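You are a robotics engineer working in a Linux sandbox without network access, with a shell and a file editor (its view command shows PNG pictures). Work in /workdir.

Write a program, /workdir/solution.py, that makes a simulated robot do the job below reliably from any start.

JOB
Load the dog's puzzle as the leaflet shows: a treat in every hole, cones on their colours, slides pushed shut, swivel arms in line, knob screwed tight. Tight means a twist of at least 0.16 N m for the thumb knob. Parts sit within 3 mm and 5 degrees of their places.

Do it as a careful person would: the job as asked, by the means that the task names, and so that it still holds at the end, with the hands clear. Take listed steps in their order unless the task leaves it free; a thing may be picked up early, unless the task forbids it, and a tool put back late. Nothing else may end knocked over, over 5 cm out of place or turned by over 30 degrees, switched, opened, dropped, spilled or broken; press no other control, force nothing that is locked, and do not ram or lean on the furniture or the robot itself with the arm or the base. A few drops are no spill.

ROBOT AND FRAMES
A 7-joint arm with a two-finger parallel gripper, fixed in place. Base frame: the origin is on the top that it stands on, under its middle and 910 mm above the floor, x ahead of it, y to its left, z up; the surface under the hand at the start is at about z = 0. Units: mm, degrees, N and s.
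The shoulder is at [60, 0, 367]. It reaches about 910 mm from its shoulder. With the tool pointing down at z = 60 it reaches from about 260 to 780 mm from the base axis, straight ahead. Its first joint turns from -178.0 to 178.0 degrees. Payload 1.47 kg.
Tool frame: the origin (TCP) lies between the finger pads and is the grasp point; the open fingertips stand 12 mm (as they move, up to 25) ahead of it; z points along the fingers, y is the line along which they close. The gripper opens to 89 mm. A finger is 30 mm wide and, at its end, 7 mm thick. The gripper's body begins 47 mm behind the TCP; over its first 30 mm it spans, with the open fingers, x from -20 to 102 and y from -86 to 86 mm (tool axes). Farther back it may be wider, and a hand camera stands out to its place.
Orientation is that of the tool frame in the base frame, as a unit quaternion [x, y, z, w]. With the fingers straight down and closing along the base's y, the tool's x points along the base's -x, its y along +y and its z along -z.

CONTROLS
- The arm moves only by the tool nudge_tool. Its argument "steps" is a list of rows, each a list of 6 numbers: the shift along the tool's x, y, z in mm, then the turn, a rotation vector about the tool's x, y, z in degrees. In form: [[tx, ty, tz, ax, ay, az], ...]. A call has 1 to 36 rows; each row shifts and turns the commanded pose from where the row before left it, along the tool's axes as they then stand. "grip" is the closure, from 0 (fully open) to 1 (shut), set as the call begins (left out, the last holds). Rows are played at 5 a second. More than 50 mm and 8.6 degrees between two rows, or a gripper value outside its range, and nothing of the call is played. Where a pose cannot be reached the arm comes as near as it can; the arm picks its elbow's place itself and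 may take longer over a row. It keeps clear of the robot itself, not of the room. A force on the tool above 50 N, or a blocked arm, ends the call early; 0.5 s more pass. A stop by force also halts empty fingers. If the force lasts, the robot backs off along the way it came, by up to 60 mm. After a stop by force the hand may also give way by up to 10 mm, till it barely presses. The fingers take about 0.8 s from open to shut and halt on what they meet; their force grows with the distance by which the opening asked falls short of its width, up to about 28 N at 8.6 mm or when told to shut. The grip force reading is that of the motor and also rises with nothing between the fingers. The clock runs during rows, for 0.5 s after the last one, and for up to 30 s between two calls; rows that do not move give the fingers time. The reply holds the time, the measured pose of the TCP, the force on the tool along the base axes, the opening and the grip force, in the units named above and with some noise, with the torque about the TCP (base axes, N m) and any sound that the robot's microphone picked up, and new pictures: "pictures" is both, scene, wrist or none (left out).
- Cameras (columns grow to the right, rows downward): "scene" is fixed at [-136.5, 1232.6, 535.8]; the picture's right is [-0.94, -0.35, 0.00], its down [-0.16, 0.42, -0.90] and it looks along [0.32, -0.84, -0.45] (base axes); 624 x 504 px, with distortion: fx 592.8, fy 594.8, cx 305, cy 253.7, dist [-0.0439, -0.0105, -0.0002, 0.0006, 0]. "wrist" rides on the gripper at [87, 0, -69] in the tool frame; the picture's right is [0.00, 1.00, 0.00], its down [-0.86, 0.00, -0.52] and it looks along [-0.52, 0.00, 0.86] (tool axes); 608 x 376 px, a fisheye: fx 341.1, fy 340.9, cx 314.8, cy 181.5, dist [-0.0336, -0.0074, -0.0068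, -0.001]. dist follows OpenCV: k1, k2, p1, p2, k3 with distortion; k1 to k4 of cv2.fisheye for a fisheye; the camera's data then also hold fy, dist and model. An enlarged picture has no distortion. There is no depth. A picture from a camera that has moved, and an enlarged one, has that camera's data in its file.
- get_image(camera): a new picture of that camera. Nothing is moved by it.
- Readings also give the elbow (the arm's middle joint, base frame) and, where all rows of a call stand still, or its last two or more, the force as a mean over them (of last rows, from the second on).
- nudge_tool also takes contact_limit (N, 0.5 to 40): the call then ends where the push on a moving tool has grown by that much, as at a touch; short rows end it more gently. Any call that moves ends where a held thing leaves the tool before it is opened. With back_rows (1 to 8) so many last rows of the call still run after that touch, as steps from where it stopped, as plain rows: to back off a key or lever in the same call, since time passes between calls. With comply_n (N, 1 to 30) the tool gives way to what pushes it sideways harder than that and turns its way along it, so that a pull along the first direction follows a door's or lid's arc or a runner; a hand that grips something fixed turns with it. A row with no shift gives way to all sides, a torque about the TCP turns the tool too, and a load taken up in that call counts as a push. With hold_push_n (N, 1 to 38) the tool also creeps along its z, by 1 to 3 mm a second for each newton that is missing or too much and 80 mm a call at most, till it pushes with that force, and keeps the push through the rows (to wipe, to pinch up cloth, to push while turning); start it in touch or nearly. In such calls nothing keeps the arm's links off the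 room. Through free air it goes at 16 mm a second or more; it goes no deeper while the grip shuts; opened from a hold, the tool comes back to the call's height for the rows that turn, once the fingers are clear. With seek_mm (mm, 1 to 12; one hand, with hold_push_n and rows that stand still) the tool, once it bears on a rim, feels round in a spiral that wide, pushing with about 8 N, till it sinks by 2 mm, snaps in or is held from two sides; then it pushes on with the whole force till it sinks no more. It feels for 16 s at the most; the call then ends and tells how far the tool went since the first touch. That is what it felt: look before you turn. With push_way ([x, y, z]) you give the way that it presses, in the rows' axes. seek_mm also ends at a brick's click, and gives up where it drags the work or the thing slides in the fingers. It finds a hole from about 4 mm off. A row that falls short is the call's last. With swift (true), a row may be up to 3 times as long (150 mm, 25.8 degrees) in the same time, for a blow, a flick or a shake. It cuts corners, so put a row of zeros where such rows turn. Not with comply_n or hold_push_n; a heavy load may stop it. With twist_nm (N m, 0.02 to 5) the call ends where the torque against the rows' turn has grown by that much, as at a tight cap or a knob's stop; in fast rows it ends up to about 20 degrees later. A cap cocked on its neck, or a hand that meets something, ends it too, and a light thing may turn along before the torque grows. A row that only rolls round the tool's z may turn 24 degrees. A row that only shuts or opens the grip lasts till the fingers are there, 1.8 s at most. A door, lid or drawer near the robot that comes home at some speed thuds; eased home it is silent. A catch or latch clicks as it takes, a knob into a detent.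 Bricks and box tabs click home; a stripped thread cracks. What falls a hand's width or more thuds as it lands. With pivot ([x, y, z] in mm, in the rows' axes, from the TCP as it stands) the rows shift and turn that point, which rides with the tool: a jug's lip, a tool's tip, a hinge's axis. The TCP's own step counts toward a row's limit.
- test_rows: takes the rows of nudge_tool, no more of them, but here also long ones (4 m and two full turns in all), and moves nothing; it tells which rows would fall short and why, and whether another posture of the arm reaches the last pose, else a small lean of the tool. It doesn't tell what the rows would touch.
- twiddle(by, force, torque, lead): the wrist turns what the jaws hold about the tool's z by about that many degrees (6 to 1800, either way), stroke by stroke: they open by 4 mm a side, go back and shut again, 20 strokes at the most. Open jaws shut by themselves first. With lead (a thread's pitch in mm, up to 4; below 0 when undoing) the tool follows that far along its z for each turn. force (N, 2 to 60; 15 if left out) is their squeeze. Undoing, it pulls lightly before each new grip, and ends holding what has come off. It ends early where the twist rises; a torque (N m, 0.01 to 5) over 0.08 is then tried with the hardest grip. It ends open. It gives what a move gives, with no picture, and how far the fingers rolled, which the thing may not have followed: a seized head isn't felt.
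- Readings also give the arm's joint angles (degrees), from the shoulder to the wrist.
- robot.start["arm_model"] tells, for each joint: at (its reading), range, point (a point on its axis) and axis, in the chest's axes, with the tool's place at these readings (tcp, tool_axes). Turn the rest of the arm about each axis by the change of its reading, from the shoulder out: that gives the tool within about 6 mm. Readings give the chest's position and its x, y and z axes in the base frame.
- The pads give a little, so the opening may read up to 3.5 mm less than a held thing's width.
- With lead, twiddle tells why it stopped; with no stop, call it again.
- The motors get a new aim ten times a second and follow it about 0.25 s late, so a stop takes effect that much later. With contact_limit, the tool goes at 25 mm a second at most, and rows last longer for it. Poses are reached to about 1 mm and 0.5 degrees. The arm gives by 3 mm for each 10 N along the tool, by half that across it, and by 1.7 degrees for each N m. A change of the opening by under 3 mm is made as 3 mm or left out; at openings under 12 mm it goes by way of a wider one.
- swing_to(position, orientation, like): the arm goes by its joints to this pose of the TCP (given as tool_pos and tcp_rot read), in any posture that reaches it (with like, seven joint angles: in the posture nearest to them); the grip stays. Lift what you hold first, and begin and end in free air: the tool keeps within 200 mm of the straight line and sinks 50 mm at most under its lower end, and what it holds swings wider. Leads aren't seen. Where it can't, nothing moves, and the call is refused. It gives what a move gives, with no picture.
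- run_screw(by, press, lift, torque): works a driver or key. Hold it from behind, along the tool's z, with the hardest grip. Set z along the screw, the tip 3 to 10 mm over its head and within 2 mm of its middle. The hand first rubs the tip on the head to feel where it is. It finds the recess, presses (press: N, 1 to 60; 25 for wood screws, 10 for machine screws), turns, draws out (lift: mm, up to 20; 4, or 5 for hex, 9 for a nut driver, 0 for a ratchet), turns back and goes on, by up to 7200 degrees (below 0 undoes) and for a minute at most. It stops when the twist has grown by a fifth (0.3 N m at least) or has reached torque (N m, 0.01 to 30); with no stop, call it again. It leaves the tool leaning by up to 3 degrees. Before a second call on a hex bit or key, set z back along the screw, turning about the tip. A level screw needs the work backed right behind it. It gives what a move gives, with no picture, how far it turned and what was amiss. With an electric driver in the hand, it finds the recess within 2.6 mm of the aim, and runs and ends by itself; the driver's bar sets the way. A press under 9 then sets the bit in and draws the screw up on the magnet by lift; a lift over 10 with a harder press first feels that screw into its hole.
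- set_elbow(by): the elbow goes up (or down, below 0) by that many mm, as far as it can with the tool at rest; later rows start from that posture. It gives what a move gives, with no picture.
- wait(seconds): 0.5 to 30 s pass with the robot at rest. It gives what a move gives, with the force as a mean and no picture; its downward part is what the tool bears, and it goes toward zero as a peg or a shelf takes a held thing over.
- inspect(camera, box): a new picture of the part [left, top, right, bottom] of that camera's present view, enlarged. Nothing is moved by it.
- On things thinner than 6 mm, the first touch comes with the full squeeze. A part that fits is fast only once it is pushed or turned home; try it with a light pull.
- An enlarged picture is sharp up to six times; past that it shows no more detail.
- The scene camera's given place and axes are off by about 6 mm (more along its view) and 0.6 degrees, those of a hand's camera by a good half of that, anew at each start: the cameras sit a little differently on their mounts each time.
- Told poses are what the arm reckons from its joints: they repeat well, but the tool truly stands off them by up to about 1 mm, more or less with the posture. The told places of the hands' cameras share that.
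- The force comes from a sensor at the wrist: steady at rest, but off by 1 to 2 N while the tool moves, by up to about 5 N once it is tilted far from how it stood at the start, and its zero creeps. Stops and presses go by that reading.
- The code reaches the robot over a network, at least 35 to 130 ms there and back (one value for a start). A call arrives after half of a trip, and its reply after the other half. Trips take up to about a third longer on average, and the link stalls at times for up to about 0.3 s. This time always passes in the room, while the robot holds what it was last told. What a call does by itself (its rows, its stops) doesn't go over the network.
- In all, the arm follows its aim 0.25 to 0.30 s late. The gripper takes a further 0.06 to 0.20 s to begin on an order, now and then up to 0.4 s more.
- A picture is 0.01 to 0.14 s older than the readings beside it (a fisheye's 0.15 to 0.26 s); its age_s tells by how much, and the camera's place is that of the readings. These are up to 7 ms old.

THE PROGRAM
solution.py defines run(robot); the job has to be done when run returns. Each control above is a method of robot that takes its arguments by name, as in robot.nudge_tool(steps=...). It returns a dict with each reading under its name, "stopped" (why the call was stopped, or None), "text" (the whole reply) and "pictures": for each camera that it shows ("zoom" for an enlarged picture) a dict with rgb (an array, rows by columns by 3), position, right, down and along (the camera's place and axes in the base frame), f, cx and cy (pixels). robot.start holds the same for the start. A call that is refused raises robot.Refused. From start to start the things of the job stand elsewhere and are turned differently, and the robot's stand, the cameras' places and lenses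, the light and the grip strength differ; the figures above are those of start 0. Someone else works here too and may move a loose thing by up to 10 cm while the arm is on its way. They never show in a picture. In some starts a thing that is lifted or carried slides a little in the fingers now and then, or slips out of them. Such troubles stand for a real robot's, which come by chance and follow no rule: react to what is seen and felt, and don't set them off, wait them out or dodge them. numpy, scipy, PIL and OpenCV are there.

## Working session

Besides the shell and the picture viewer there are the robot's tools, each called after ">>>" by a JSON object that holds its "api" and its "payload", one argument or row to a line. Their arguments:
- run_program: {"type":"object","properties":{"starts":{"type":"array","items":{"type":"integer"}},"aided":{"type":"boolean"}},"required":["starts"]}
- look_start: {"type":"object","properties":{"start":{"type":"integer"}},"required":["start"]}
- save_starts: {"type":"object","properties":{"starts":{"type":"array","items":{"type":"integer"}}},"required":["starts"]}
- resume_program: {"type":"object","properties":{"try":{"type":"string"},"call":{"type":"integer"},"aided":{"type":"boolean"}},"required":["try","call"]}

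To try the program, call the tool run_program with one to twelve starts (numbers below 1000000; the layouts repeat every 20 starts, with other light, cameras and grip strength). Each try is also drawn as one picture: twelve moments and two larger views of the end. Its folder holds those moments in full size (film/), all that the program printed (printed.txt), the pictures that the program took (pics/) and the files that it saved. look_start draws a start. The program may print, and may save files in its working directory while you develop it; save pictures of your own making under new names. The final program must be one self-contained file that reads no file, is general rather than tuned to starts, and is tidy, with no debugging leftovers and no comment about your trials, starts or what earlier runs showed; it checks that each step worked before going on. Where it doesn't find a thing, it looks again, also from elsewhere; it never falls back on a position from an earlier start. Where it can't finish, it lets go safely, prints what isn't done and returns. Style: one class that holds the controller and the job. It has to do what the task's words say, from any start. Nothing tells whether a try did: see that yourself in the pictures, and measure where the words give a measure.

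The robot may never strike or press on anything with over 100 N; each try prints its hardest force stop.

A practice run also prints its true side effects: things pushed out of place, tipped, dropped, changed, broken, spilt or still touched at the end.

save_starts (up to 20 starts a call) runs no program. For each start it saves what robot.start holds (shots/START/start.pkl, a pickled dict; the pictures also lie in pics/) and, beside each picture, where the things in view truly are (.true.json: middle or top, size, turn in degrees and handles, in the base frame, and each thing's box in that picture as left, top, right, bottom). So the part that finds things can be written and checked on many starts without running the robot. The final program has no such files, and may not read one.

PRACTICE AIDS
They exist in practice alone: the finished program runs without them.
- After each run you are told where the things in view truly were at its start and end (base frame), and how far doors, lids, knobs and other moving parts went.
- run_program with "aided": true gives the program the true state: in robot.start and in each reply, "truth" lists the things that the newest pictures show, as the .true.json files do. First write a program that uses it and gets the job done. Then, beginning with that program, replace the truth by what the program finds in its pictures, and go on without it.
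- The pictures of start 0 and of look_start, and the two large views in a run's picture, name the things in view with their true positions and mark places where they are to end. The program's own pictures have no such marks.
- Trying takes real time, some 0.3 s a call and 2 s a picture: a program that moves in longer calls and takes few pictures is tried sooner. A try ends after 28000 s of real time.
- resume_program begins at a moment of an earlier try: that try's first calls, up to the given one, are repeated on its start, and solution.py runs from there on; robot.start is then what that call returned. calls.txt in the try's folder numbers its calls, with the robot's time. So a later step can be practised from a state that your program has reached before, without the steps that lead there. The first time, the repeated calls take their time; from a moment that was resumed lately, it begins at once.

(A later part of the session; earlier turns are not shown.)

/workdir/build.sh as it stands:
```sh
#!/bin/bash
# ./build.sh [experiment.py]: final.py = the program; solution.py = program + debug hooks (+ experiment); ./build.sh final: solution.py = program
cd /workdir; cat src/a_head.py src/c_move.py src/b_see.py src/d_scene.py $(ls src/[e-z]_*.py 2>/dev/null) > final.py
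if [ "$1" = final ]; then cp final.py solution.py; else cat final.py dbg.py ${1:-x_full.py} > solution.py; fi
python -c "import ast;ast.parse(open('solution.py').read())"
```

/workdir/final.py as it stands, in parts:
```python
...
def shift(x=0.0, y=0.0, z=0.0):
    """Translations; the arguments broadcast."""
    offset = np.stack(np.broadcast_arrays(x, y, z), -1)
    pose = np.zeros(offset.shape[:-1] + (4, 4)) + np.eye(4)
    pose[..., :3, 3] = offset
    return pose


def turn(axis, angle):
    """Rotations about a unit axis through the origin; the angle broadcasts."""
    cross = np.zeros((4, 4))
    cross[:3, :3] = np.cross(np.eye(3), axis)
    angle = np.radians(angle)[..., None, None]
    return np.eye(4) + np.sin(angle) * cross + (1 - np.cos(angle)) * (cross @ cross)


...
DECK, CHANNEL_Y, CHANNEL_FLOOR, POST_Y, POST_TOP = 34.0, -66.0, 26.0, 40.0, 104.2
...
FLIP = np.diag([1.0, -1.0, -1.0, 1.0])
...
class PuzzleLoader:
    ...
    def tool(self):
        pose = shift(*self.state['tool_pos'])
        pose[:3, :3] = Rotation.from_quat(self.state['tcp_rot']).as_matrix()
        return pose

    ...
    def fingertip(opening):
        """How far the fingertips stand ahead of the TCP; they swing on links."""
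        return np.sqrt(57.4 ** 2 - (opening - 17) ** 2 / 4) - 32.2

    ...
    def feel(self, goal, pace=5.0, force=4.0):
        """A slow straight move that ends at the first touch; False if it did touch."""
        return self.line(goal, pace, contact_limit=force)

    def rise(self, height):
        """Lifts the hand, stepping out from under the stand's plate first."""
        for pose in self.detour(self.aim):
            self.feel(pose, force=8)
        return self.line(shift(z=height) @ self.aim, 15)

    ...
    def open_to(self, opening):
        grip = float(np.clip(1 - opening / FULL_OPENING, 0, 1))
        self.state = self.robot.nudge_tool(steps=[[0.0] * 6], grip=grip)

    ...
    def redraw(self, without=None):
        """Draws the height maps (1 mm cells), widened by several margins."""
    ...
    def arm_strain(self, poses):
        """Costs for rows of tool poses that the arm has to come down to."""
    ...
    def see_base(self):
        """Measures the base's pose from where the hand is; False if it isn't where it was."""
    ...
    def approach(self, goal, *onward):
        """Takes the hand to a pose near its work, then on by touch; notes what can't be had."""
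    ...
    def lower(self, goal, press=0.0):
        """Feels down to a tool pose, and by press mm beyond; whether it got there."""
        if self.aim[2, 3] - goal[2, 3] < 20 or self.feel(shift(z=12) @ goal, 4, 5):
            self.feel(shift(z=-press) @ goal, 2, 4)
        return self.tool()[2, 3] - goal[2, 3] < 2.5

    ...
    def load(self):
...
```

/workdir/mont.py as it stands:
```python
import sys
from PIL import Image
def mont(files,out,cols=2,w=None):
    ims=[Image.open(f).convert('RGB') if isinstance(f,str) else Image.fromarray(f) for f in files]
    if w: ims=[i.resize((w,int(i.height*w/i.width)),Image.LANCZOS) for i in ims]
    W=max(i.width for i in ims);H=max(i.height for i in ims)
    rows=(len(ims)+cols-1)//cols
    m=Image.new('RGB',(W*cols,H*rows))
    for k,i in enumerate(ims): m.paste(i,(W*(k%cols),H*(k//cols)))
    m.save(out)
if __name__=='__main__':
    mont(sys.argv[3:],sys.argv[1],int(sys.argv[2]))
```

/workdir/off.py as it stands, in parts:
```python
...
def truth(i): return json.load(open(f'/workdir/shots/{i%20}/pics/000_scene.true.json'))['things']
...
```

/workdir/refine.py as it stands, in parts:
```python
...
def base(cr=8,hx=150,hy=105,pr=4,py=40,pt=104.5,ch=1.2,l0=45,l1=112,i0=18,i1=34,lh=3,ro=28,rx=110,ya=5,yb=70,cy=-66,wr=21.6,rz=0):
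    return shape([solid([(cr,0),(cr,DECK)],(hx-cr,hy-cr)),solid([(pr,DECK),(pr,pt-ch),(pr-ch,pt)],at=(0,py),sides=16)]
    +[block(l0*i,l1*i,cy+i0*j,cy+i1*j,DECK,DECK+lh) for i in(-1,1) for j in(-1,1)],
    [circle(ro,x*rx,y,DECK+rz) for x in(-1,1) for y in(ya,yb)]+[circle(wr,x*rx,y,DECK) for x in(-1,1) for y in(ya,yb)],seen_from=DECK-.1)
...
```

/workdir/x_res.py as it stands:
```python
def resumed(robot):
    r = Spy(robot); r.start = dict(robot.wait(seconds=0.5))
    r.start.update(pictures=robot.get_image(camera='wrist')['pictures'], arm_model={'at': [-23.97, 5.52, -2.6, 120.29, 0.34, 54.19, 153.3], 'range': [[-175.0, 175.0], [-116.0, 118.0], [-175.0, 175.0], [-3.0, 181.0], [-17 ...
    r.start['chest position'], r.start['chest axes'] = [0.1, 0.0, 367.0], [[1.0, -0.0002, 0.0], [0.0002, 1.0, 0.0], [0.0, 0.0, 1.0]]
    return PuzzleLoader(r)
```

```bash
cd /workdir && cat dbg.py x_full.py x_res.py off.py sum.py show.py t14.py t27.py; ls; ls runs 2>/dev/null | tail
```

```text
# ---- development only
import pickle, time, functools, traceback
np.set_printoptions(precision=1, suppress=True, linewidth=250)
LOG = open('log.txt', 'w'); DEPTH = [0]; VIEWS = []
def brief(v):
    if isinstance(v, np.ndarray):
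        if v.shape == (4, 4): return f'<{v[:3,3]} y{heading(v[:,0]):.1f} t{min(tilt(v),180-tilt(v)) if tilt(v)>135 else tilt(v):.1f}>'
        return str(v) if v.size < 13 else f'arr{v.shape}'
    if isinstance(v, Record):
        if hasattr(v, 'rgb'): return f'v{v.n}'
        if hasattr(v, 'name'): return v.name
        if hasattr(v, 'corners'): return getattr(v, 'colour', 'body')
        return '{' + ' '.join(f'{k}={brief(x)}' for k, x in vars(v).items() if k in ('kind', 'pose', 'offset', 'cost', 'direct', 'merit', 'hold')) + '}'
    if isinstance(v, (list, tuple)): return '[' + ','.join(brief(x) for x in v[:8]) + ']'
    if isinstance(v, (float, np.floating)): return f'{v:.2f}'
    return str(v)[:60]
def log(*a): print('  ' * DEPTH[0], *a, file=LOG, flush=True, sep='')
def traced(name, head=False):
    f = getattr(PuzzleLoader, name, None)
    if f is None: return
    @functools.wraps(f)
    def g(self, *a, **k):
        t = time.process_time()
        args = ' '.join([brief(x) for x in a] + [f'{n}={brief(x)}' for n, x in k.items() if n not in ('cover', 'axes', 'slack')])
        if head: log(f'>{name} {args} @{self.state["t"]} #{CALLS[0]}'); DEPTH[0] += 1
        try: r = f(self, *a, **k)
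        finally: DEPTH[0] -= head
        log(f'<{name} ' if head else f'{name} {args} ', '-> ', brief(r), f' ({time.process_time()-t:.1f})')
        return r
    setattr(PuzzleLoader, name, g)
CALLS = [0]
class Spy:
    def __init__(s, r): s.r = r; s.start = r.start; s.Refused = r.Refused
    def __getattr__(s, n):
        def g(**k):
            try: r = getattr(s.r, n)(**k)
            except s.r.Refused as e: log(f'!! {n} refused {np.array(k.get("position",0))} {np.array(k.get("like",0))} {str(e)[:200]}'); raise
            CALLS[0] += 1
            extra = [l for l in r['text'].split('\n') if any(w in l for w in ('sound', 'heard', 'microphone', 'thud', 'click'))]
            if r.get('stopped') or extra or 'grip' in k or n == 'twiddle':
                log(f'. #{CALLS[0]} {n} g={k.get("grip",-1):.2f} {r.get("tool_pos")} F{r.get("ft_force")} w{r.get("gripper_width")} {r.get("grasp_force")}N {(r.get("stopped") or "")[:110]} {extra or ""} {r.get("fingers rolled","")}')
            return r
        return g
_record = PuzzleLoader.record
def record(self, picture):
    v = _record(self, picture); v.n = len(VIEWS)
    VIEWS.append(None)
    pickle.dump(dict(pic=picture, state={k: self.state[k] for k in ('tool_pos', 'tcp_rot', 'gripper_width', 'joint angles')}, held=self.held and dict(kind=self.held.kind, offset=self.held.offset), hand_eye=self.hand_eye, base=self.base, balance=self.balance, call=CALLS[0],
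                     loose=[dict(kind=p.kind, pose=p.pose) for p in self.loose], seated=[getattr(s, 'name', '') for s in self.seated]), open(f'v{v.n:03d}.pkl', 'wb'))
    return v
PuzzleLoader.record = record
for n in 'look_round calibrate study fill pick place set_aside find_base tighten align misfit line_up push_shut'.split(): traced(n, True)
for n in 'measure plan see_base see_held see_seat lower best_push best_put'.split(): traced(n)
_fit = PuzzleLoader.fit
def fit(self, model, pose, views, *a, **k):
    r = _fit(self, model, pose, views, *a, **k)
    import sys
    who = sys._getframe(1).f_code.co_name
    if who not in ('recognise', 'measure', 'lies_there'): log(f'fit {who} {brief(views)} {r[1]:.2f} d{gap(pose, r[0])}')
    return r
PuzzleLoader.fit = fit
_travel = PuzzleLoader.travel
def travel(self, goal):
    r = _travel(self, goal)
    if not r: log('travel failed ', brief(goal))
    return r
PuzzleLoader.travel = travel
_plan = PuzzleLoader.plan
def plan(self, part, seat, attempt):
    pickle.dump(dict(room=self.elbow_room[::2,::2].astype(np.float16), ground=self.ground.astype(np.uint8), top=self.tabletop, loose=[vars(p) for p in self.loose], i=[p is part for p in self.loose].index(True), base=self.base, seat=seat.name, balked=self.balked), gzip.open(f'p{CALLS[0]:04d}.pkl', 'wb'))
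    return _plan(self, part, seat, attempt)
PuzzleLoader.plan = plan
import gzip

_follow = PuzzleLoader.follow
def follow(self, leg):
    t = self.state['t']; r = _follow(self, leg)
    STAT['straight' if leg.straight else 'glide' if leg.tight.any() else 'swing'] += self.state['t'] - t
    if not r or leg.cost > 150 or (leg.tight.any() and not leg.straight): log(f'leg {"straight" if leg.straight else "curved"} tight {leg.tight.sum()}/{len(leg.tight)} cost {leg.cost:.0f} {self.state["t"]-t:.0f}s -> {r} {brief(leg.poses[-1])}')
    return r
PuzzleLoader.follow = follow
STAT = dict(straight=0, glide=0, swing=0)


def run(robot):
    c = PuzzleLoader(Spy(robot))
    try: c.load()
    except Exception: log(traceback.format_exc()); print('CRASH', traceback.format_exc()[-300:])
    print(c.state['t'], 's', CALLS[0], 'calls', round(time.process_time()), 'cpu', {k: round(v) for k, v in STAT.items()})


def resumed(robot):
    r = Spy(robot); r.start = dict(robot.wait(seconds=0.5))
    r.start.update(pictures=robot.get_image(camera='wrist')['pictures'], arm_model={'at': [-23.97, 5.52, -2.6, 120.29, 0.34, 54.19, 153.3], 'range': [[-175.0, 175.0], [-116.0, 118.0], [-175.0, 175.0], [-3.0, 181.0], [-175.0, 175.0], [-95.0, 178.0], [-175.0, 175.0]], 'point': [[60.0, 0.0, 0.0], [60.0, 0.0, 0.0], [85.7, -11.4, 291.7], [132.5, -34.8, 286.6], [421.2, -179.9, 149.1], [421.2, -179.9, 149.1], [489.1, -214.0, 52.2]], 'axis': [[0.0, 0.0, 1.0], [0.4063, 0.9137, 0.0], [0.0879, -0.0391, 0.9954], [0.4471, 0.8945, -0.0044], [0.7243, -0.3649, -0.5849], [0.4502, 0.8929, 0.0004], [0.0004, 0.0003, -1.0]], 'slides': [False, False, False, False, False, False, False], 'tcp': [489.2, -214.0, -97.6], 'tool_axes': [[-1.0, 0.0009, -0.0004], [0.0009, 1.0, 0.0003], [0.0004, 0.0003, -1.0]]})
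    r.start['chest position'], r.start['chest axes'] = [0.1, 0.0, 367.0], [[1.0, -0.0002, 0.0], [0.0002, 1.0, 0.0], [0.0, 0.0, 1.0]]
    return PuzzleLoader(r)
import numpy as np,pickle,glob,json,cv2,time
from mont import mont
np.set_printoptions(precision=2,suppress=True,linewidth=200)
def survey(i): return pickle.load(open(glob.glob(f'/workdir/runs/00[56]_start{i}/shots.pkl')[0],'rb'))
def truth(i): return json.load(open(f'/workdir/shots/{i%20}/pics/000_scene.true.json'))['things']
def load(c,S):
    from scipy.spatial.transform import Rotation
    V=[]
    for s in S:
        c.state={'tool_pos':s['tool'][0],'tcp_rot':Rotation.from_matrix(s['tool'][1]).as_quat(),'gripper_width':s['w']};V.append(c.record(s))
    return V
def draw(c,v,model,pose,cover=(),k=1,col=(0,255,0),im=None):
    if im is None: im=cv2.resize((255*(v.rgb/255.)**.6).astype(np.uint8),None,fx=k,fy=k,interpolation=cv2.INTER_CUBIC)
    e=c.outline(model,pose,v,cover)
    for u in (c.project(v,e[:,:3]@pose[:3,:3].T+pose[:3,3])+.5)*k-.5: cv2.circle(im,(int(u[0]*8),int(u[1]*8)),8,col,-1,cv2.LINE_AA,3)
    return im
def setup(g,d,i=None):
    """a PuzzleLoader with a mock robot, for run folder d"""
    i=int(d.split('start')[1].strip('/')) if i is None else i
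    class Rb:
        start=pickle.load(open(f'/workdir/shots/{i%20}/start.pkl','rb'))
    return g['PuzzleLoader'](Rb())
def view(g,c,d,n,keep=False):
    s=pickle.load(open(f'{d}/v{n:03d}.pkl','rb')); c.state=s['state']
    c.held=s['held'] and g['Record'](**s['held'])
    if not keep: c.hand_eye,c.base,c.balance=s['hand_eye'],s['base'],s['balance']
    v=c.record(s['pic']); v.n=n; v.s=s
    return v
def sheet(name,ims,cols,size=320):
    ims=[cv2.resize(im,(size,int(size*im.shape[0]/im.shape[1])),interpolation=cv2.INTER_AREA) for im in ims]
    h=max(im.shape[0] for im in ims); rows=-(-len(ims)//cols)
    out=np.zeros((rows*h,cols*size,3),np.uint8)
    for k,im in enumerate(ims): out[k//cols*h:k//cols*h+im.shape[0],k%cols*size:(k%cols+1)*size]=im
    cv2.imwrite(f'/workdir/pics/{name}.png',out[...,::-1])
"""sum.py RUN : one line of anomalies for each fill"""
import sys,glob,re
for d in sorted(glob.glob(f'/workdir/runs/{sys.argv[1]}*')):
    try: L=open(d+'/log.txt').read().split('\n')
    except OSError: print(d,'no log');continue
    print('==',d.split('/')[-1],open(d+'/printed.txt').read().strip().replace('\n',' | ')[-150:])
    cur=['start',0];ev=[];cnt={}
    def flush():
        if ev: print(f'  L{cur[1]} {cur[0]}:',' '.join(ev)[:int(sys.argv[2]) if len(sys.argv)>2 else 260])
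    for k,l in enumerate(L):
        s=l.strip()
        if s.startswith('>fill'): flush();cur=[re.sub('treat under the|treat in the|swivel ','t',s[6:].split('@')[0].strip())+' '+s.split()[-1],k+1];ev=[]
        elif s.startswith('<study -> None'): ev.append('study-')
        elif s.startswith('<pick -> False'): ev.append('pick-')
        elif s.startswith('<line_up -> None'): ev.append('lineup-')
        elif s.startswith('<place -> False'): ev.append('PLACE-')
        elif s.startswith('<misfit') and float(s.split()[2])>1: ev.append('MISFIT'+s.split()[2])
        elif s.startswith('>align'): ev.append('ALIGN')
        elif s.startswith('leg') and '-> False' in s: ev.append('LEG-')
        elif s.startswith('<calibrate -> False'): ev.append('CALIB-')
        elif s.startswith('>look_round') and cur[1]: ev.append('LOOK')
        elif s.startswith('>find_base'): ev.append('FINDBASE')
        elif s.startswith('<set_aside'): ev.append('aside'+'+-'['False' in s])
        elif s.startswith('travel failed'): ev.append('trav-')
        elif s.startswith('!!'): ev.append('refused')
        elif s.startswith('lower') and 'False' in s: ev.append('low-')
        elif s.startswith('best_put') and 'None' in s: ev.append('noput')
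        elif s.startswith('plan'):
            m=re.search(r'cost=([\d.]+)',s.split('->')[-1])
            if not m: ev.append('NOPLAN')
            elif float(m[1])>60: ev.append(f'cost{float(m[1]):.0f}')
        elif s.startswith('fit') and 'calibrate' not in s:
            m=re.match(r'fit (\w+) \[(v\d+).*?\] ([\d.]+)',s)
            if float(m[3])<.72: ev.append(f'{m[1].replace("see_","")}:{m[2]}={m[3][1:]}')
        elif s.startswith('measure'):
            m=re.search(r',(v\d+)\] -> ([\d.]+)',s)
            if float(m[2])<.8: ev.append(f'meas:{m[1]}={m[2][1:]}')
        elif s.startswith('. #'):
            if re.search('thud|crack',s): ev.append('THUD'+s.split()[1])
            elif re.search('left the|slip',s): ev.append('SLIP'+s.split()[1])
            elif 'N stopped' in s and 'changed by as much' not in s or re.search(r'N [a-z]',s) and 'changed by as much' not in s and 'twiddle' not in s: ev.append('STOP'+s.split()[1])
        elif s.startswith('Traceback'): ev.append('CRASH')
    flush()
"""show.py RUN n[:h|:b|:l|:s<seat idx>] ... : views with overlays (h held refit, b base, l loose parts)"""
from off import *
import sys
exec(open('final.py').read());G=globals()
d=sorted(glob.glob(f'runs/{sys.argv[1]}*'),key=len)[0];c=setup(G,d);ims=[]
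for a in sys.argv[2:]:
    n,_,what=a.partition(':');v=view(G,c,d,int(n));im=(255*(v.rgb/255.)**.7).astype(np.uint8)
    if im.shape[0]<im.shape[1]: im=np.vstack([im,np.zeros((im.shape[1]-im.shape[0],)+im.shape[1:],np.uint8)])
    if 'h' in what:
        m=PARTS[c.held.kind];v.hand=v.hand[:9];p0=v.tool@c.held.offset;draw(c,v,m,p0,im=im,col=(255,0,0))
        p,s=c.fit(m,p0,[v],(4,3,2,1.2,.8,.5),slack=(4,1,4,1,8,1),axes=v.tool[:3,:3]);draw(c,v,m,p,im=im);print(n,round(s,2),gap(c.held.offset,np.linalg.inv(v.tool)@p))
    if 'b' in what: draw(c,v,BASE,c.base,im=im)
    if 'l' in what:
        for p in v.s['loose']:
            if (p['pose'][:3,3]-c.eye(v)[:3,3])@c.eye(v)[:3,2]>0: draw(c,v,PARTS[p['kind']],p['pose'],im=im)
    if what[:1]=='s': s=list(leaflet())[int(what[1:])];draw(c,v,PARTS[s.kind],c.base@s.pose,im=im)
    cv2.putText(im,n,(5,25),0,.8,(255,255,0),2);ims.append(im)
cols=min(len(ims),3 if len(ims)<7 else 4);sheet('a',ims,cols,min(608,1500//cols))
from off import *
import gzip,sys
exec(open('final.py').read());G=globals()
def restore(d,call):
    c=setup(G,d);f=[x for x in sorted(glob.glob(d+'/p*.pkl')) if int(x[-8:-4])<=call][-1];P=pickle.load(gzip.open(f))
    c.elbow_room=P['room'].astype(np.float32).repeat(2,0).repeat(2,1);c.ground=P['ground'].astype(np.float32);c.tabletop=P['top'];c.base=P['base'];c.loose=[Record(**p) for p in P['loose']];c.balked=P['balked']
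    S=list(leaflet());k=[s.name for s in S].index(P['seat']);c.seated=S[:k];c.in_view=np.ones((690,900),bool);c.in_the_open=c.elbow_room[::2,::2]>0;c.redraw()
    return c,c.loose[P['i']],S[k]
if __name__=='__main__':
    d='runs/013_start9';c,_,_=restore(d,293);v=view(G,c,d,83)
    print([(p.kind,p.pose[:2,3].round(),round(p.merit,2)) for p in c.loose if p.kind in('slide','lid','arm')])
    c.take_stock([v]);print([(p.kind,p.pose[:2,3].round(),round(p.merit,2)) for p in c.loose if p.kind in('slide','lid','arm')])
    im=None
    for p in c.loose: im=draw(c,v,PARTS[p.kind],p.pose,k=2,im=im)
    cv2.imwrite('pics/a.png',im[...,::-1])
from t14 import *
c,part,seat=restore('runs/015_start8',302);c.balked=[]
S=list(leaflet())
def fine(c,pose,op):
    return c.clearance(carry(pose,c.lattice(c.fingers(op)+PALM,2)),PLATE)
print(len(c.pushes()))
for lay in (8,3,2):
    b=[x for x in truth(lay) if 'base' in x['name']][0]
    if lay!=8: c.base=shift(*b['centre'][:2])@turn(Z,b['yaw']);c.elbow_room[:]=500;c.loose=[part];c.ground[:]=0
    holds=c.pushes()[:,None]
    for k in (6,7):
        seat=S[k];c.seated=S[:k];c.redraw();t=time.time()
        end = c.base @ seat.pose @ turn(Z, 0 if seat.pose[0, 3] > 0 else 180)
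        places = between(end@shift(x=-65-12), end, 10, 90)
        cost = c.strain(places, holds, np.ones(holds.shape[:2], bool), 0, 60, sideways=True)[0][:,0]
        cost = cost.max(1) + cost.mean(1);i=cost.argmin();h=holds[i,0]
        print(lay,k,'push %.0f %.1fs'%(cost.min(),time.time()-t),h[:3,3].round(),h[:3,2],h[:3,1],'plate %.1f'%min(fine(c,q@h,8) for q in places),c.inverse(places@h)[0][:,3].max().round())
build.sh
c1.py
c2.py
cmp.py
dbg.py
e1.py
e2.py
e3.py
e4.py
e5.py
ed.py
final.py
g1.py
g2.py
he6.pkl
he6b.pkl
he6c.pkl
kin.py
lib.py
m1.py
m2.py
m3.py
meas.py
mk.sh
mont.py
off.py
pics
refine.py
runs
shots
show.py
solution.py
src
src_013
src_018
start0
sum.py
t1.py
t10.py
t11.py
t12.py
t13.py
t14.py
t15.py
t16.py
t17.py
t18.py
t19.py
t2.py
t20.py
t21.py
t22.py
t23.py
t24.py
t25.py
t26.py
t27.py
t28.py
t29.py
t3.py
t30.py
t31.py
t32.py
t33.py
t4.py
t5.py
t6.py
t7.py
t8.py
t9.py
truth.pkl
vis.py
x_full.py
x_res.py
x_seek.py
x_study.py
x_survey.py
x_t.py
x_tmp.py
015_start9
016_start8
017_start8
018_start1
019_start11
019_start2
019_start3
019_start7
019_start8
019_start9
```

```bash
cd /workdir && cp -r src src_019 && grep -n ">fill" runs/019_start8/log.txt; awk '/>fill treat under the right slide/{f=1} f{print NR": "$0; n++} n>50{exit}' runs/019_start8/log.txt | cut -c1-230
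```

```text
15:>fill treat under the blue cone @114.1 #69
54:>fill treat under the green cone @221.6 #120
87:>fill treat under the yellow cone @269.1 #158
121:>fill treat under the red cone @322.4 #196
155:>fill treat under the left slide @372.3 #233
199:>fill treat under the right slide @455.5 #292
199: >fill treat under the right slide @455.5 #292
200:   >study {kind=treat pose=<[644.1 265.1   0.1] y-0.1 t0.2> merit=1.92} @455.5 #292
201:     leg curved tight 11/19 cost 16 8s -> True <[637.6 302.1 153.2] y100.0 t10.0>
202:     measure {kind=treat pose=<[644.1 265.1   0.1] y-0.1 t0.2> merit=1.92} [v74,v76] -> 0.97 (0.1)
203:   <study -> {kind=treat pose=<[644.2 264.3  -0.1] y3.9 t0.0> merit=2.00} (4.0)
204:   plan {kind=treat pose=<[644.2 264.3  -0.1] y3.9 t0.0> merit=2.00} treat under the right slide 0 -> {cost=78.92 hold=<[ 0.6  0.  31.6] y0.0 t20.0> direct=False} (3.9)
205:   >pick {kind=treat pose=<[644.2 264.3  -0.1] y3.9 t0.0> merit=2.00} {cost=78.92 hold=<[ 0.6  0.  31.6] y0.0 t20.0> direct=False} @468.4 #301
206:     . #302 nudge_tool g=0.66 [638.3, 301.9, 153.0] F[0.5, -0.2, -0.3] w28.4 0.0N   
207:     leg curved tight 20/20 cost 34 5s -> True <[643.6 264.2 273.2] y-176.1 t20.0>
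208:     fit pick [v77] 0.96 d[ 0.5  1.1  0.1  0.  -0.  -0. ]
209:     lower <[644.1 265.3  31.7] y-176.1 t20.0> -> True (0.0)
210:     . #311 nudge_tool g=0.78 [644.4, 265.3, 31.6] F[0.2, 0.5, -0.1] w20.8 6.2N   
211:   <pick -> True (0.4)
212:   >set_aside  @503.2 #313
213:     fit see_held [v78] 0.87 d[ 1.9  0.4 -1.2  0.2 -0.3 -0. ]
214:     see_held  -> True (0.1)
215:     best_put {cost=arr(96,)} -> <[530. 180.  10.] y180.0 t0.0> (0.1)
216:     fit see_held [v79] 0.94 d[-0.9  0.1  0.7  0.2  0.3 -0. ]
217:     see_held  -> True (0.1)
218:     lower <[528.6 179.7  42.1] y-179.9 t19.6> 1.50 -> True (0.0)
219:     . #321 nudge_tool g=0.67 [529.3, 179.3, 40.6] F[0.3, 0.1, -0.2] w29.2 0.0N   
220:   <set_aside -> True (0.3)
221:   >study {kind=treat pose=<[530. 180.  10.] y180.0 t0.0> merit=2.00} @519.4 #322
222:     leg curved tight 2/11 cost 3 4s -> True <[501.3 204.2 163.1] y140.0 t10.0>
223:     measure {kind=treat pose=<[530. 180.  10.] y180.0 t0.0> merit=2.00} [v81,v83] -> 0.95 (0.2)
224:   <study -> {kind=treat pose=<[529.  179.5  10.2] y179.2 t0.0> merit=2.00} (3.8)
225:   plan {kind=treat pose=<[529.  179.5  10.2] y179.2 t0.0> merit=2.00} treat under the right slide 1 -> {cost=107.65 hold=<[ 0.   0.  29.1] y0.0 t0.0> direct=False} (4.6)
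226:   >pick {kind=treat pose=<[529.  179.5  10.2] y179.2 t0.0> merit=2.00} {cost=107.65 hold=<[ 0.   0.  29.1] y0.0 t0.0> direct=False} @529.1 #331
227:     . #332 nudge_tool g=0.66 [588.5, 131.0, 147.1] F[0.5, 0.7, 0.1] w29.2 0.0N   
228:     leg curved tight 8/34 cost 12 9s -> True <[529.  179.5 147.1] y14.2 t0.0>
229:     fit pick [v84] 0.96 d[-0.8 -0.9 -0.1  0.  -0.   0. ]
230:     lower <[528.2 178.5  39.3] y14.2 t0.0> -> True (0.0)
231:     . #343 nudge_tool g=0.78 [527.7, 178.4, 39.1] F[0.5, -0.2, 0.1] w21.2 4.4N   
232:   <pick -> True (0.2)
233:   >set_aside  @558.1 #345
234:     fit see_held [v85] 0.89 d[-0.5 -1.2 -1.   0.1  0.4 -0. ]
235:     see_held  -> True (0.1)
236:     best_put {cost=arr(96,)} -> <[530. 180.  10.] y30.0 t0.0> (0.1)
237:     leg curved tight 9/9 cost 14 3s -> True <[529.9 181.3  80.1] y30.0 t0.4>
238:     fit see_held [v86] 0.94 d[-0.5 -0.  -0.  -0.1  0.1 -0. ]
239:     see_held  -> True (0.1)
240:     . #352 nudge_tool g=-1.00 [530.5, 181.4, 38.9] F[0.4, -0.1, 0.2] w21.2 3.8N stopped in row 7: the force on the tool changed by as much as was asked; the commanded pose now lies on the ro  
241:     lower <[530.4 181.4  40.1] y30.0 t0.4> 1.50 -> True (0.0)
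242:     . #353 nudge_tool g=0.67 [530.5, 181.4, 38.8] F[0.4, 0.0, -0.1] w28.8 0.0N   
243:   <set_aside -> True (0.3)
244:   >study {kind=treat pose=<[530. 180.  10.] y30.0 t0.0> merit=2.00} @570.2 #354
245:     leg curved tight 2/8 cost 3 3s -> True <[529.  179.1 167.9] y40.0 t5.0>
246:     measure {kind=treat pose=<[530. 180.  10.] y30.0 t0.0> merit=2.00} [v88,v90] -> 0.91 (0.2)
247:   <study -> {kind=treat pose=<[531.7 181.2  10.5] y34.0 t0.0> merit=2.00} (4.6)
248:   plan {kind=treat pose=<[531.7 181.2  10.5] y34.0 t0.0> merit=2.00} treat under the right slide 2 -> {cost=147.97 hold=<[11.1  0.  31.6] y0.0 t20.0> direct=True} (4.5)
249:   >pick {kind=treat pose=<[531.7 181.2  10.5] y34.0 t0.0> merit=2.00} {cost=147.97 hold=<[11.1  0.  31.6] y0.0 t20.0> direct=True} @581.2 #363
```

```bash
cd /workdir && ls runs/019_start8 | grep -v pkl; sed -n 372,392p runs/019_start8/calls.txt | cut -c1-260; cat > t34.py <<'E'
from off import *
for i in range(20):
    T=truth(i)
    b=[x for x in T if 'base' in x['name']][0]
    print(i,np.round(b['centre']),round(b['yaw']),[ (x['name'][:14],np.round(x['centre'][:2]).tolist()) for x in T if 'centre' in x and x['centre'][0]<200 and -190<x['centre'][1]<280 and 'base' not in x['name']])
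E
python t34.py
```

```text
calls.txt
film
film.png
log.txt
pics
printed.txt
solution.py
372 601.3 s nudge_tool
373 602.6 s nudge_tool
374 603.8 s nudge_tool
375 607.7 s nudge_tool
376 609.2 s nudge_tool
377 615.9 s nudge_tool
378 621.8 s nudge_tool
379 623.3 s nudge_tool
380 624.9 s nudge_tool
381 626.0 s wait
382 626.1 s inspect
383 628.6 s nudge_tool
384 629.8 s wait
385 630.0 s inspect
386 631.6 s nudge_tool
387 633.0 s nudge_tool
388 643.6 s nudge_tool
389 646.2 s nudge_tool
390 647.6 s nudge_tool
391 649.3 s nudge_tool
392 650.5 s wait
0 [270. 185.  52.] -90 [('dog treat', [25.0, 266.0])]
1 [284. 131.  52.] -86 [('slide cover', [114.0, -166.0])]
2 [246.  91.  52.] -94 [('dog treat', [74.0, 266.0])]
3 [220. 235.  52.] -90 []
4 [ 261. -136.   52.] -138 [('green cone', [198.0, 124.0])]
5 [270. 185.  52.] -90 [('dog treat', [93.0, 241.0])]
6 [313. 128.  52.] -89 []
7 [278. 145.  52.] -80 []
8 [ 236. -116.   52.] -136 [('dog treat', [152.0, 97.0])]
9 [266.  98.  52.] -87 [('red cone', [16.0, 231.0])]
10 [254. 220.  52.] -91 []
11 [260.  79.  52.] -92 []
12 [312. -42.  52.] -140 []
13 [275. 102.  52.] -87 [('dog treat', [32.0, 267.0])]
14 [292. 180.  52.] -88 []
15 [264.  -8.  52.] -90 []
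16 [256. 133.  52.] -93 []
17 [261. 110.  52.] -77 []
18 [245.  19.  52.] -92 [('dog treat', [107.0, 248.0]), ('dog treat', [32.0, 228.0])]
19 [252.  91.  52.] -85 []
```

```bash
cd /workdir && sed -n 249,290p runs/019_start8/log.txt | cut -c1-210; python - <<'E'
import pickle,numpy as np
for n in (92,93,94,95):
    s=pickle.load(open(f'runs/019_start8/v{n:03d}.pkl','rb'));print(n,s['call'],s['state'])
E
```

```text
  >pick {kind=treat pose=<[531.7 181.2  10.5] y34.0 t0.0> merit=2.00} {cost=147.97 hold=<[11.1  0.  31.6] y0.0 t20.0> direct=True} @581.2 #363
    . #364 nudge_tool g=0.66 [501.3, 204.3, 163.1] F[0.3, -0.6, -0.5] w28.8 0.0N   
    leg curved tight 6/22 cost 9 6s -> True <[540.9 187.4  77.2] y34.0 t20.0>
    fit pick [v91] 0.98 d[-0.4 -0.7  0.  -0.   0.  -0. ]
    lower <[540.5 186.7  42.1] y34.0 t20.0> -> True (0.0)
    . #372 nudge_tool g=0.78 [540.2, 186.3, 42.6] F[0.5, -0.7, 0.0] w21.2 5.8N   
  <pick -> True (0.2)
  >place treat under the right slide @603.8 #374
    best_put {cost=arr(24,)} -> <[ 133.5 -125.2   36.1] y-46.6 t0.0> (0.0)
    >line_up treat under the right slide <[ 133.5 -125.2   36.1] y-46.6 t0.0> @603.8 #374
      leg curved tight 7/11 cost 16 12s -> True <[ 383.5 -110.3  178.5] y-8.7 t20.4>
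      leg curved tight 6/10 cost 11 9s -> True <[ 141.1 -133.3  161.5] y-46.5 t20.0>
      fit see_base [v92] 0.96 d[ 0.1  1.   0.2 -0.   0.   0. ]
      see_base  -> True (0.1)
    <line_up -> None (0.3)
    best_put {cost=arr(24,)} -> None (0.0)
  <place -> False (0.4)
  >set_aside  @628.6 #383
    fit see_held [v93] 0.35 d[-0.3  0.1 -1.2 -8.4 -7.9  0. ]
    fit see_held [v93] 0.27 d[ 0.9 -1.6  2.4  1.2  1.1  0. ]
    fit see_held [v93] 0.42 d[-1.7  0.3  0.7 -5.5 -5.4  0. ]
    fit see_held [v93] 0.62 d[-3.   1.9  2.4  8.5  7.7 -0.1]
    fit see_held [v93] 0.33 d[-0.7  0.1  0.6 -0.3 -0.3  0. ]
    fit see_held [v93] 0.44 d[-0.6 -0.6  3.1  3.3  3.1 -0. ]
    fit see_held [v93] 0.51 d[-0.4 -1.1  0.2  0.8  0.5 -0. ]
    fit see_held [v93] 0.41 d[-0.4  0.   0.5  1.   1.  -0. ]
    see_held  -> True (0.1)
    best_put {cost=arr(96,)} -> <[510. 160.  10.] y-30.0 t0.0> (0.1)
    leg curved tight 7/16 cost 11 15s -> True <[514.6 158.5 206. ] y-29.9 t3.5>
    fit see_held [v94] 0.85 d[ 1.2 -0.7  0.2 -5.6 -9.7  0. ]
    see_held  -> True (0.1)
    fit see_held [v95] 0.93 d[ 0.9 -0.5  0.9 -0.4 -0.6 -0. ]
    see_held  -> True (0.1)
    best_put {cost=arr(96,)} -> <[510. 160.  10.] y-30.0 t0.0> (0.0)
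    fit see_held [v96] 0.95 d[ 0.9 -0.6  0.7 -0.2 -0.3 -0. ]
    see_held  -> True (0.1)
    . #399 nudge_tool g=-1.00 [515.2, 159.1, 38.5] F[0.3, -0.3, 1.2] w21.2 6.4N stopped in row 7: the force on the tool changed by as much as was asked; the commanded pose now lies on the ro  
    lower <[517.1 157.1  39.6] y-29.9 t8.5> 1.50 -> True (0.0)
    . #400 nudge_tool g=0.67 [515.2, 159.1, 38.4] F[0.4, -0.2, 0.7] w28.4 0.1N   
  <set_aside -> True (0.7)
  >study {kind=treat pose=<[510. 160.  10.] y-30.0 t0.0> merit=2.00} @660.4 #401
    leg curved tight 6/16 cost 9 6s -> True <[538.8 184.1 163.1] y40.0 t10.0>
92 382 {'tool_pos': [141.0, -133.7, 162.1], 'tcp_rot': [0.904, -0.39, -0.16, -0.068], 'gripper_width': 21.2, 'joint angles': [-19.4, -37.0, -42.9, 171.5, -29.4, 62.8, 14.5]}
93 385 {'tool_pos': [142.1, -134.7, 125.5], 'tcp_rot': [0.904, -0.391, -0.159, -0.068], 'gripper_width': 21.2, 'joint angles': [-16.1, -25.3, -48.1, 172.7, -30.0, 49.7, 13.2]}
94 393 {'tool_pos': [512.3, 161.1, 81.1], 'tcp_rot': [0.966, -0.258, 0.029, 0.009], 'gripper_width': 21.2, 'joint angles': [21.7, 27.3, -1.6, 127.9, -5.2, 22.7, 55.0]}
95 394 {'tool_pos': [512.3, 161.1, 81.1], 'tcp_rot': [0.966, -0.258, 0.029, 0.009], 'gripper_width': 21.2, 'joint angles': [21.7, 27.3, -1.6, 127.9, -5.2, 22.7, 55.0]}
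```

```bash
cd /workdir && sed -n 1,15p runs/019_start8/log.txt | cut -c1-200; python - <<'E'
import pickle,numpy as np
np.set_printoptions(precision=4,suppress=True)
s=pickle.load(open('runs/019_start8/v092.pkl','rb'));print(s['base'].round(4).tolist());print(s['hand_eye'].round(5).tolist())
from off import truth
for x in truth(8): print(x['name'],np.round(x.get('centre',0)),x.get('size'))
E
```

```text
>look_round 0 @1.5 #1
  . #2 nudge_tool g=0.00 [489.4, -213.5, 419.7] F[0.0, 0.1, -0.1] w88.8 0.1N   
  leg curved tight 2/12 cost 166 6s -> True <[-90.4 413.5 420. ] y110.0 t12.0>
  leg curved tight 2/12 cost 74 9s -> True <[407.2 413.7 420. ] y50.0 t40.0>
  >calibrate [v1,v2,v3,v4,v5,v6,v7,v8] @51.7 #36
    leg curved tight 4/21 cost 6 6s -> True <[ 301.4 -160.9  200. ] y-78.7 t0.0>
    leg curved tight 16/23 cost 24 6s -> True <[ 301.4 -160.9  200. ] y11.3 t0.0>
    leg curved tight 8/12 cost 789 7s -> True <[ 190.6 -147.8  264.4] y36.3 t25.0>
    leg curved tight 11/29 cost 177 10s -> True <[ 322.9 -175.3  245.1] y-33.7 t15.0>
    leg curved tight 13/17 cost 647 6s -> True <[ 264.9 -108.7  295.5] y-72.8 t22.6>
    leg curved tight 12/16 cost 2374 6s -> True <[246.8 -63.7 264.4] y-103.7 t25.0>
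    fit calibrate [v11,v12,v13,v14,v15,v16,v17] 0.85 d[2.3 0.3 0.1 0.1 0.  1.3]
  <calibrate -> True (6.4)
<look_round -> True (27.6)
>fill treat under the blue cone @114.1 #69
[[-0.7261, 0.6876, -0.0, 235.6799], [-0.6876, -0.7261, -0.0006, -116.5648], [-0.0004, -0.0005, 1.0, 0.1424], [0.0, 0.0, 0.0, 1.0]]
[[0.99999, 0.00416, 0.00134, 2.71373], [-0.00416, 0.99999, 0.00064, -5.10096], [-0.00134, -0.00065, 1.0, -2.35964], [0.0, 0.0, 0.0, 1.0]]
dog puzzle base [ 236. -116.   52.] [300.0, 210.0, 104.0]
dog treat [537. 405.   8.] [22.0, 22.0, 16.0]
dog treat [463. 287.   8.] [22.0, 22.0, 16.0]
dog treat [499. 223.  18.] [22.0, 22.0, 16.0]
dog treat [373.  46.   8.] [22.0, 22.0, 16.0]
dog treat [440. -27.   8.] [22.0, 22.0, 16.0]
dog treat [152.  97.   8.] [22.0, 22.0, 16.0]
dog treat [296. 120.   8.] [22.0, 22.0, 16.0]
dog treat [656. 107.  18.] [22.0, 22.0, 16.0]
dog treat [644. 265.   8.] [22.0, 22.0, 16.0]
dog treat [421.  74.   8.] [22.0, 22.0, 16.0]
red cone [730.  27.  25.] [42.0, 42.0, 50.0]
yellow cone [303. 231.  25.] [42.0, 42.0, 50.0]
green cone [500. -77.  25.] [42.0, 42.0, 50.0]
blue cone [694. 151.  35.] [42.0, 42.0, 50.0]
slide cover [ -31. -410.   24.] [50.0, 46.0, 28.0]
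```

```bash
cd /workdir && cat x_res.py > x_tmp.py && cat >> x_tmp.py <<'E'

def run(robot):
    c = resumed(robot)
    c.base = np.array([[-0.7261, 0.6876, -0.0, 235.6799], [-0.6876, -0.7261, -0.0006, -116.5648], [-0.0004, -0.0005, 1.0, 0.1424], [0.0, 0.0, 0.0, 1.0]])
    c.hand_eye = np.array([[0.99999, 0.00416, 0.00134, 2.71373], [-0.00416, 0.99999, 0.00064, -5.10096], [-0.00134, -0.00065, 1.0, -2.35964], [0.0, 0.0, 0.0, 1.0]])
    c.redraw()
    grips = c.base @ shift(0, POST_Y, DECK + 14) @ turn(Z, np.array([0, 180])) @ FLIP @ shift(z=-c.fingertip(8))
    print(c.arm_strain(grips))
    g = grips[c.arm_strain(grips).argmin()]
    c.open_to(30)
    print(c.approach(shift(z=75) @ g), c.see_base(), c.base[:3, 3])
    print(c.lower(g), c.tool()[:3, 3])
    c.open_to(0); print(c.state['gripper_width'], c.state['ft_force'])
    for k in range(8):
        ok = c.feel(shift(*4 * c.base[:3, 1]) @ c.aim, 2, 15)
        print(ok, c.state['tool_pos'], c.state['ft_force'], c.state['wrist_torque'])
        if abs(np.array(c.state['ft_force'])).max() > 22: break
    c.open_to(30)
    c.rise(90)
E
./build.sh x_tmp.py
```

```text
(no output)
```

>>> {"api": "resume_program", "payload": {
  "try": "019_start8",
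  "call": 69
}}

```text
start 8: the program ran to its end; ended at 155 s after 22 calls; force stops 0; side effects: none; picture: runs/020_start8/film.png
truly, at the start (base frame, mm): dog puzzle base middle [236.0, -116.0, 52.0], turned -136.0 degrees; dog treat middle [537.0, 405.0, 8.0], turned -24.0 degrees; dog treat middle [463.0, 287.0, 8.0], turned 164.0 degrees; dog treat middle [499.0, 223.0, 18.0], turned 161.0 degrees; dog treat middle [373.0, 46.0, 8.0], turned 149.0 degrees; dog treat middle [440.0, -27.0, 8.0], turned -122.0 degrees; dog treat middle [152.0, 97.0, 8.0], turned 22.0 degrees; dog treat middle [296.0, 120.0, 8.0], turned 102.0 degrees; dog treat middle [656.0, 107.0, 18.0], turned 90.0 degrees; dog treat middle [644.0, 265.0, 8.0], turned -97.0 degrees; dog treat middle [421.0, 74.0, 8.0], turned 99.0 degrees; red cone middle [730.0, 27.0, 25.0], turned 46.0 degrees; yellow cone middle [303.0, 231.0, 25.0], turned 55.0 degrees; green cone middle [500.0, -77.0, 25.0], turned 43.0 degrees; blue cone middle [694.0, 151.0, 35.0], turned -80.0 degrees; slide cover middle [-31.0, -410.0, 24.0], turned -175.0 degrees
truly, at the end (base frame, mm): dog puzzle base middle [260.0, -142.0, 52.0], turned -136.0 degrees; dog treat middle [537.0, 405.0, 8.0], turned -24.0 degrees; dog treat middle [463.0, 287.0, 8.0], turned 164.0 degrees; dog treat middle [499.0, 223.0, 18.0], turned 161.0 degrees; dog treat middle [373.0, 46.0, 8.0], turned 149.0 degrees; dog treat middle [440.0, -27.0, 8.0], turned -122.0 degrees; dog treat middle [152.0, 97.0, 8.0], turned 22.0 degrees; dog treat middle [296.0, 120.0, 8.0], turned 102.0 degrees; dog treat middle [656.0, 107.0, 18.0], turned 90.0 degrees; dog treat middle [644.0, 265.0, 8.0], turned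 -97.0 degrees; dog treat middle [421.0, 74.0, 8.0], turned 99.0 degrees; red cone middle [730.0, 27.0, 25.0], turned 46.0 degrees; yellow cone middle [303.0, 231.0, 25.0], turned 55.0 degrees; green cone middle [500.0, -77.0, 25.0], turned 43.0 degrees; blue cone middle [694.0, 151.0, 35.0], turned -80.0 degrees; slide cover middle [-31.0, -410.0, 24.0], turned -175.0 degrees
[4.6 4.4]
True True [ 236.1 -116.5   -0.1]
False [ 265.8 -148.    87.2]
8.0 [1.9, 0.2, -2.2]
True [265.2, -148.0, 86.8] [-5.4, 5.9, 9.9] [0.05, 0.07, -0.02]
True [265.3, -148.2, 85.7] [-12.2, 12.4, 20.5] [0.03, 0.1, -0.01]
False [265.3, -148.1, 84.8] [-15.2, 16.4, 19.8] [-0.03, 0.03, -0.02]
True [275.7, -158.3, 86.9] [-1.2, 1.3, -4.1] [-0.02, -0.05, 0.03]
True [279.1, -161.7, 87.5] [-1.0, 0.5, -4.2] [-0.1, -0.06, 0.02]
True [281.7, -164.4, 87.0] [-0.7, 1.1, -3.7] [-0.06, -0.06, 0.01]
True [283.8, -167.4, 87.3] [-1.0, 0.8, -3.8] [-0.05, -0.05, -0.02]
True [287.1, -170.4, 87.1] [-0.8, 1.0, -4.0] [-0.02, 0.0, -0.01]
```

```bash
cd /workdir && cat runs/020_start8/log.txt | cut -c1-330; cat runs/020_start8/calls.txt | tail -24 | tr '\n' ';'
```

```text
. #1 nudge_tool g=0.66 [246.6, -63.6, 264.1] F[0.1, -0.3, -0.7] w29.6 0.1N   
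leg curved tight 2/9 cost 35 4s -> True <[246.6 -63.6 440. ] y-103.7 t24.9>
leg curved tight 17/26 cost 3032 10s -> True <[ 318.1 -185.   440. ] y43.4 t0.0>
fit see_base [v1] 0.96 d[ 0.4  0.  -0.3  0.  -0.  -0. ]
see_base  -> True (0.1)
. #9 nudge_tool g=-1.00 [265.8, -148.0, 87.2] F[0.0, 0.2, -0.2] w29.6 0.0N stopped in row 16: the arm was blocked (arm near the robot's body); the commanded pose is now the measured one  
lower <[ 263.2 -145.7   73.1] y43.4 t0.0> -> False (0.0)
. #10 nudge_tool g=1.00 [266.2, -147.6, 86.8] F[1.9, 0.2, -2.2] w8.0 28.0N   
. #19 nudge_tool g=0.66 [290.2, -171.6, 88.7] F[0.0, 0.4, -0.2] w29.6 0.1N   
68 114.1 s wait;69 114.2 s get_image;70 115.2 s wait;71 115.3 s get_image;72 116.9 s nudge_tool;73 119.1 s nudge_tool;74 121.2 s nudge_tool;75 124.3 s nudge_tool;76 131.0 s nudge_tool;77 133.6 s nudge_tool;78 134.8 s wait;79 134.9 s inspect;80 139.6 s nudge_tool;81 140.8 s nudge_tool;82 142.1 s nudge_tool;83 143.3 s nudge_tool;84 144.6 s nudge_tool;85 145.8 s nudge_tool;86 147.1 s nudge_tool;87 148.3 s nudge_tool;88 149.5 s nudge_tool;89 150.8 s nudge_tool;90 152.9 s nudge_tool;91 154.9 s nudge_tool;
```

View /workdir/runs/020_start8/film.png

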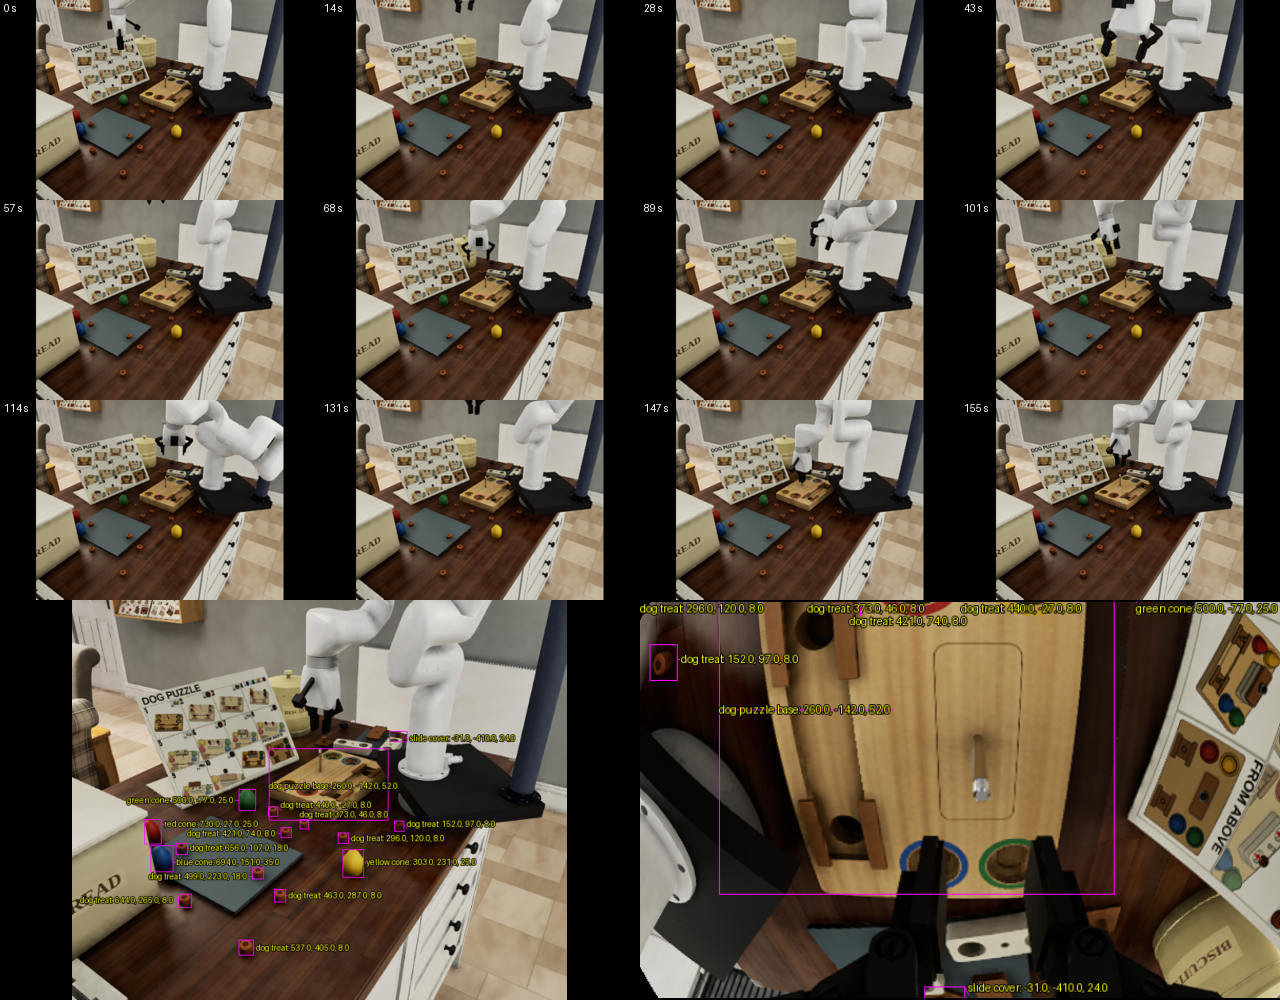

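```bash
cd /workdir && for d in runs/01[3-9]*; do n=$(grep -c "<pick -> True" $d/log.txt 2>/dev/null); s=$(grep -E "left the|slip|thud" $d/log.txt 2>/dev/null | cut -c1-200 | sed 's/^ *//' | awk '{print $2,$5,$6,$7}' | tr '\n' ';'); echo "$d picks=$n $s"; done; grep -n -B6 -A3 -E "left the|slip" runs/019_start9/log.txt | cut -c1-250; python - <<'E'
from off import truth
import numpy as np
import pickle,glob,gzip
E
```

```text
runs/013_start0 picks=21 
runs/013_start1 picks=21 
runs/013_start18 picks=20 #691 [710.8, 122.1, 276.4];
runs/013_start5 picks=19 
runs/013_start7 picks=20 #822 [83.3, 345.4, 334.5];#823 [84.9, 345.5, 334.3];
runs/013_start9 picks=7 
runs/014_start1 picks=0 
runs/015_start11 picks=15 #472 [257.2, 484.7, 96.5];#528 [257.4, 483.6, 96.0];
runs/015_start17 picks=24 #786 [255.6, -149.5, 195.5];
runs/015_start5 picks=21 
runs/015_start7 picks=32 #454 [441.5, 385.7, 218.1];#742 [291.5, -97.8, 87.0];#966 [550.1, 590.1, 215.3];
runs/015_start8 picks=13 #523 [552.0, 160.4, 48.4];
runs/015_start9 picks=8 
runs/016_start8 picks=0 
runs/017_start8 picks=0 
runs/018_start1 picks=0 
runs/019_start11 picks=24 #460 [104.7, 276.8, 85.4];#638 [303.2, 327.9, 342.8];#1032 [374.1, 72.2, 152.8];
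runs/019_start2 picks=22 #273 [67.4, 271.3, 76.4];#757 [279.9, -228.9, 88.0];
runs/019_start3 picks=15 
runs/019_start7 picks=25 #456 [449.3, 249.4, 300.9];#728 [292.1, -96.0, 86.5];
runs/019_start8 picks=14 
runs/019_start9 picks=23 #734 [280.5, -159.9, 85.4];#820 [305.2, 100.4, 98.5];
540-  >pick {kind=arm pose=<[ 280.9 -156.7   10. ] y90.0 t0.0> merit=2.00} {cost=10.30 hold=<[ 4.1  0.  31. ] y0.0 t10.0> direct=True} @1227.8 #722
541-    . #723 nudge_tool g=0.39 [297.7, -124.5, 166.4] F[1.7, 0.2, 0.4] w53.6 0.0N   
542-    leg curved tight 4/23 cost 6 11s -> True <[ 280.9 -160.7   80.6] y-90.0 t10.0>
543-    fit pick [v183] 1.00 d[-0.4  0.7  0.2  0.   0.   0. ]
544-    lower <[ 280.5 -160.1   41.2] y-90.0 t10.0> -> True (0.0)
545-    . #732 nudge_tool g=0.57 [279.9, -159.8, 40.1] F[1.2, 0.0, 1.5] w46.0 27.8N   
546:    . #734 nudge_tool g=-1.00 [280.5, -159.9, 85.4] F[1.5, 0.1, 0.2] w35.6 0.0N stopped in row 3: the held thing left the tool; the commanded pose is now the measured one  
547-  <pick -> True (0.1)
548-  >place lower swivel arm @1252.0 #734
549-  <place -> False (0.0)
--
585-      fit see_base [v202] 0.98 d[ 0.2  0.2  0.1 -0.  -0.  -0. ]
586-      see_base  -> True (0.1)
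587-      fit see_held [v203] 0.97 d[ 0.1  0.1  0.3  0.1  0.3 -0.1]
588-      see_held  -> True (0.1)
589-      best_put {cost=[0. 0.]} -> <[305.9 100.2  34.3] y92.9 t0.0> (0.0)
590-    <line_up -> <[305.9 100.2  34.3] y92.9 t0.0> (0.2)
591:    . #820 nudge_tool g=-1.00 [305.2, 100.4, 98.5] F[1.4, -0.2, 0.4] w38.0 0.1N stopped in row 14: the held thing left the tool; the commanded pose is now the measured one  
592-    lower <[305.  100.8  76.9] y93.1 t0.2> 1 -> False (0.0)
593-  <place -> False (0.7)
594-  >look_round 0 @1376.5 #822
```

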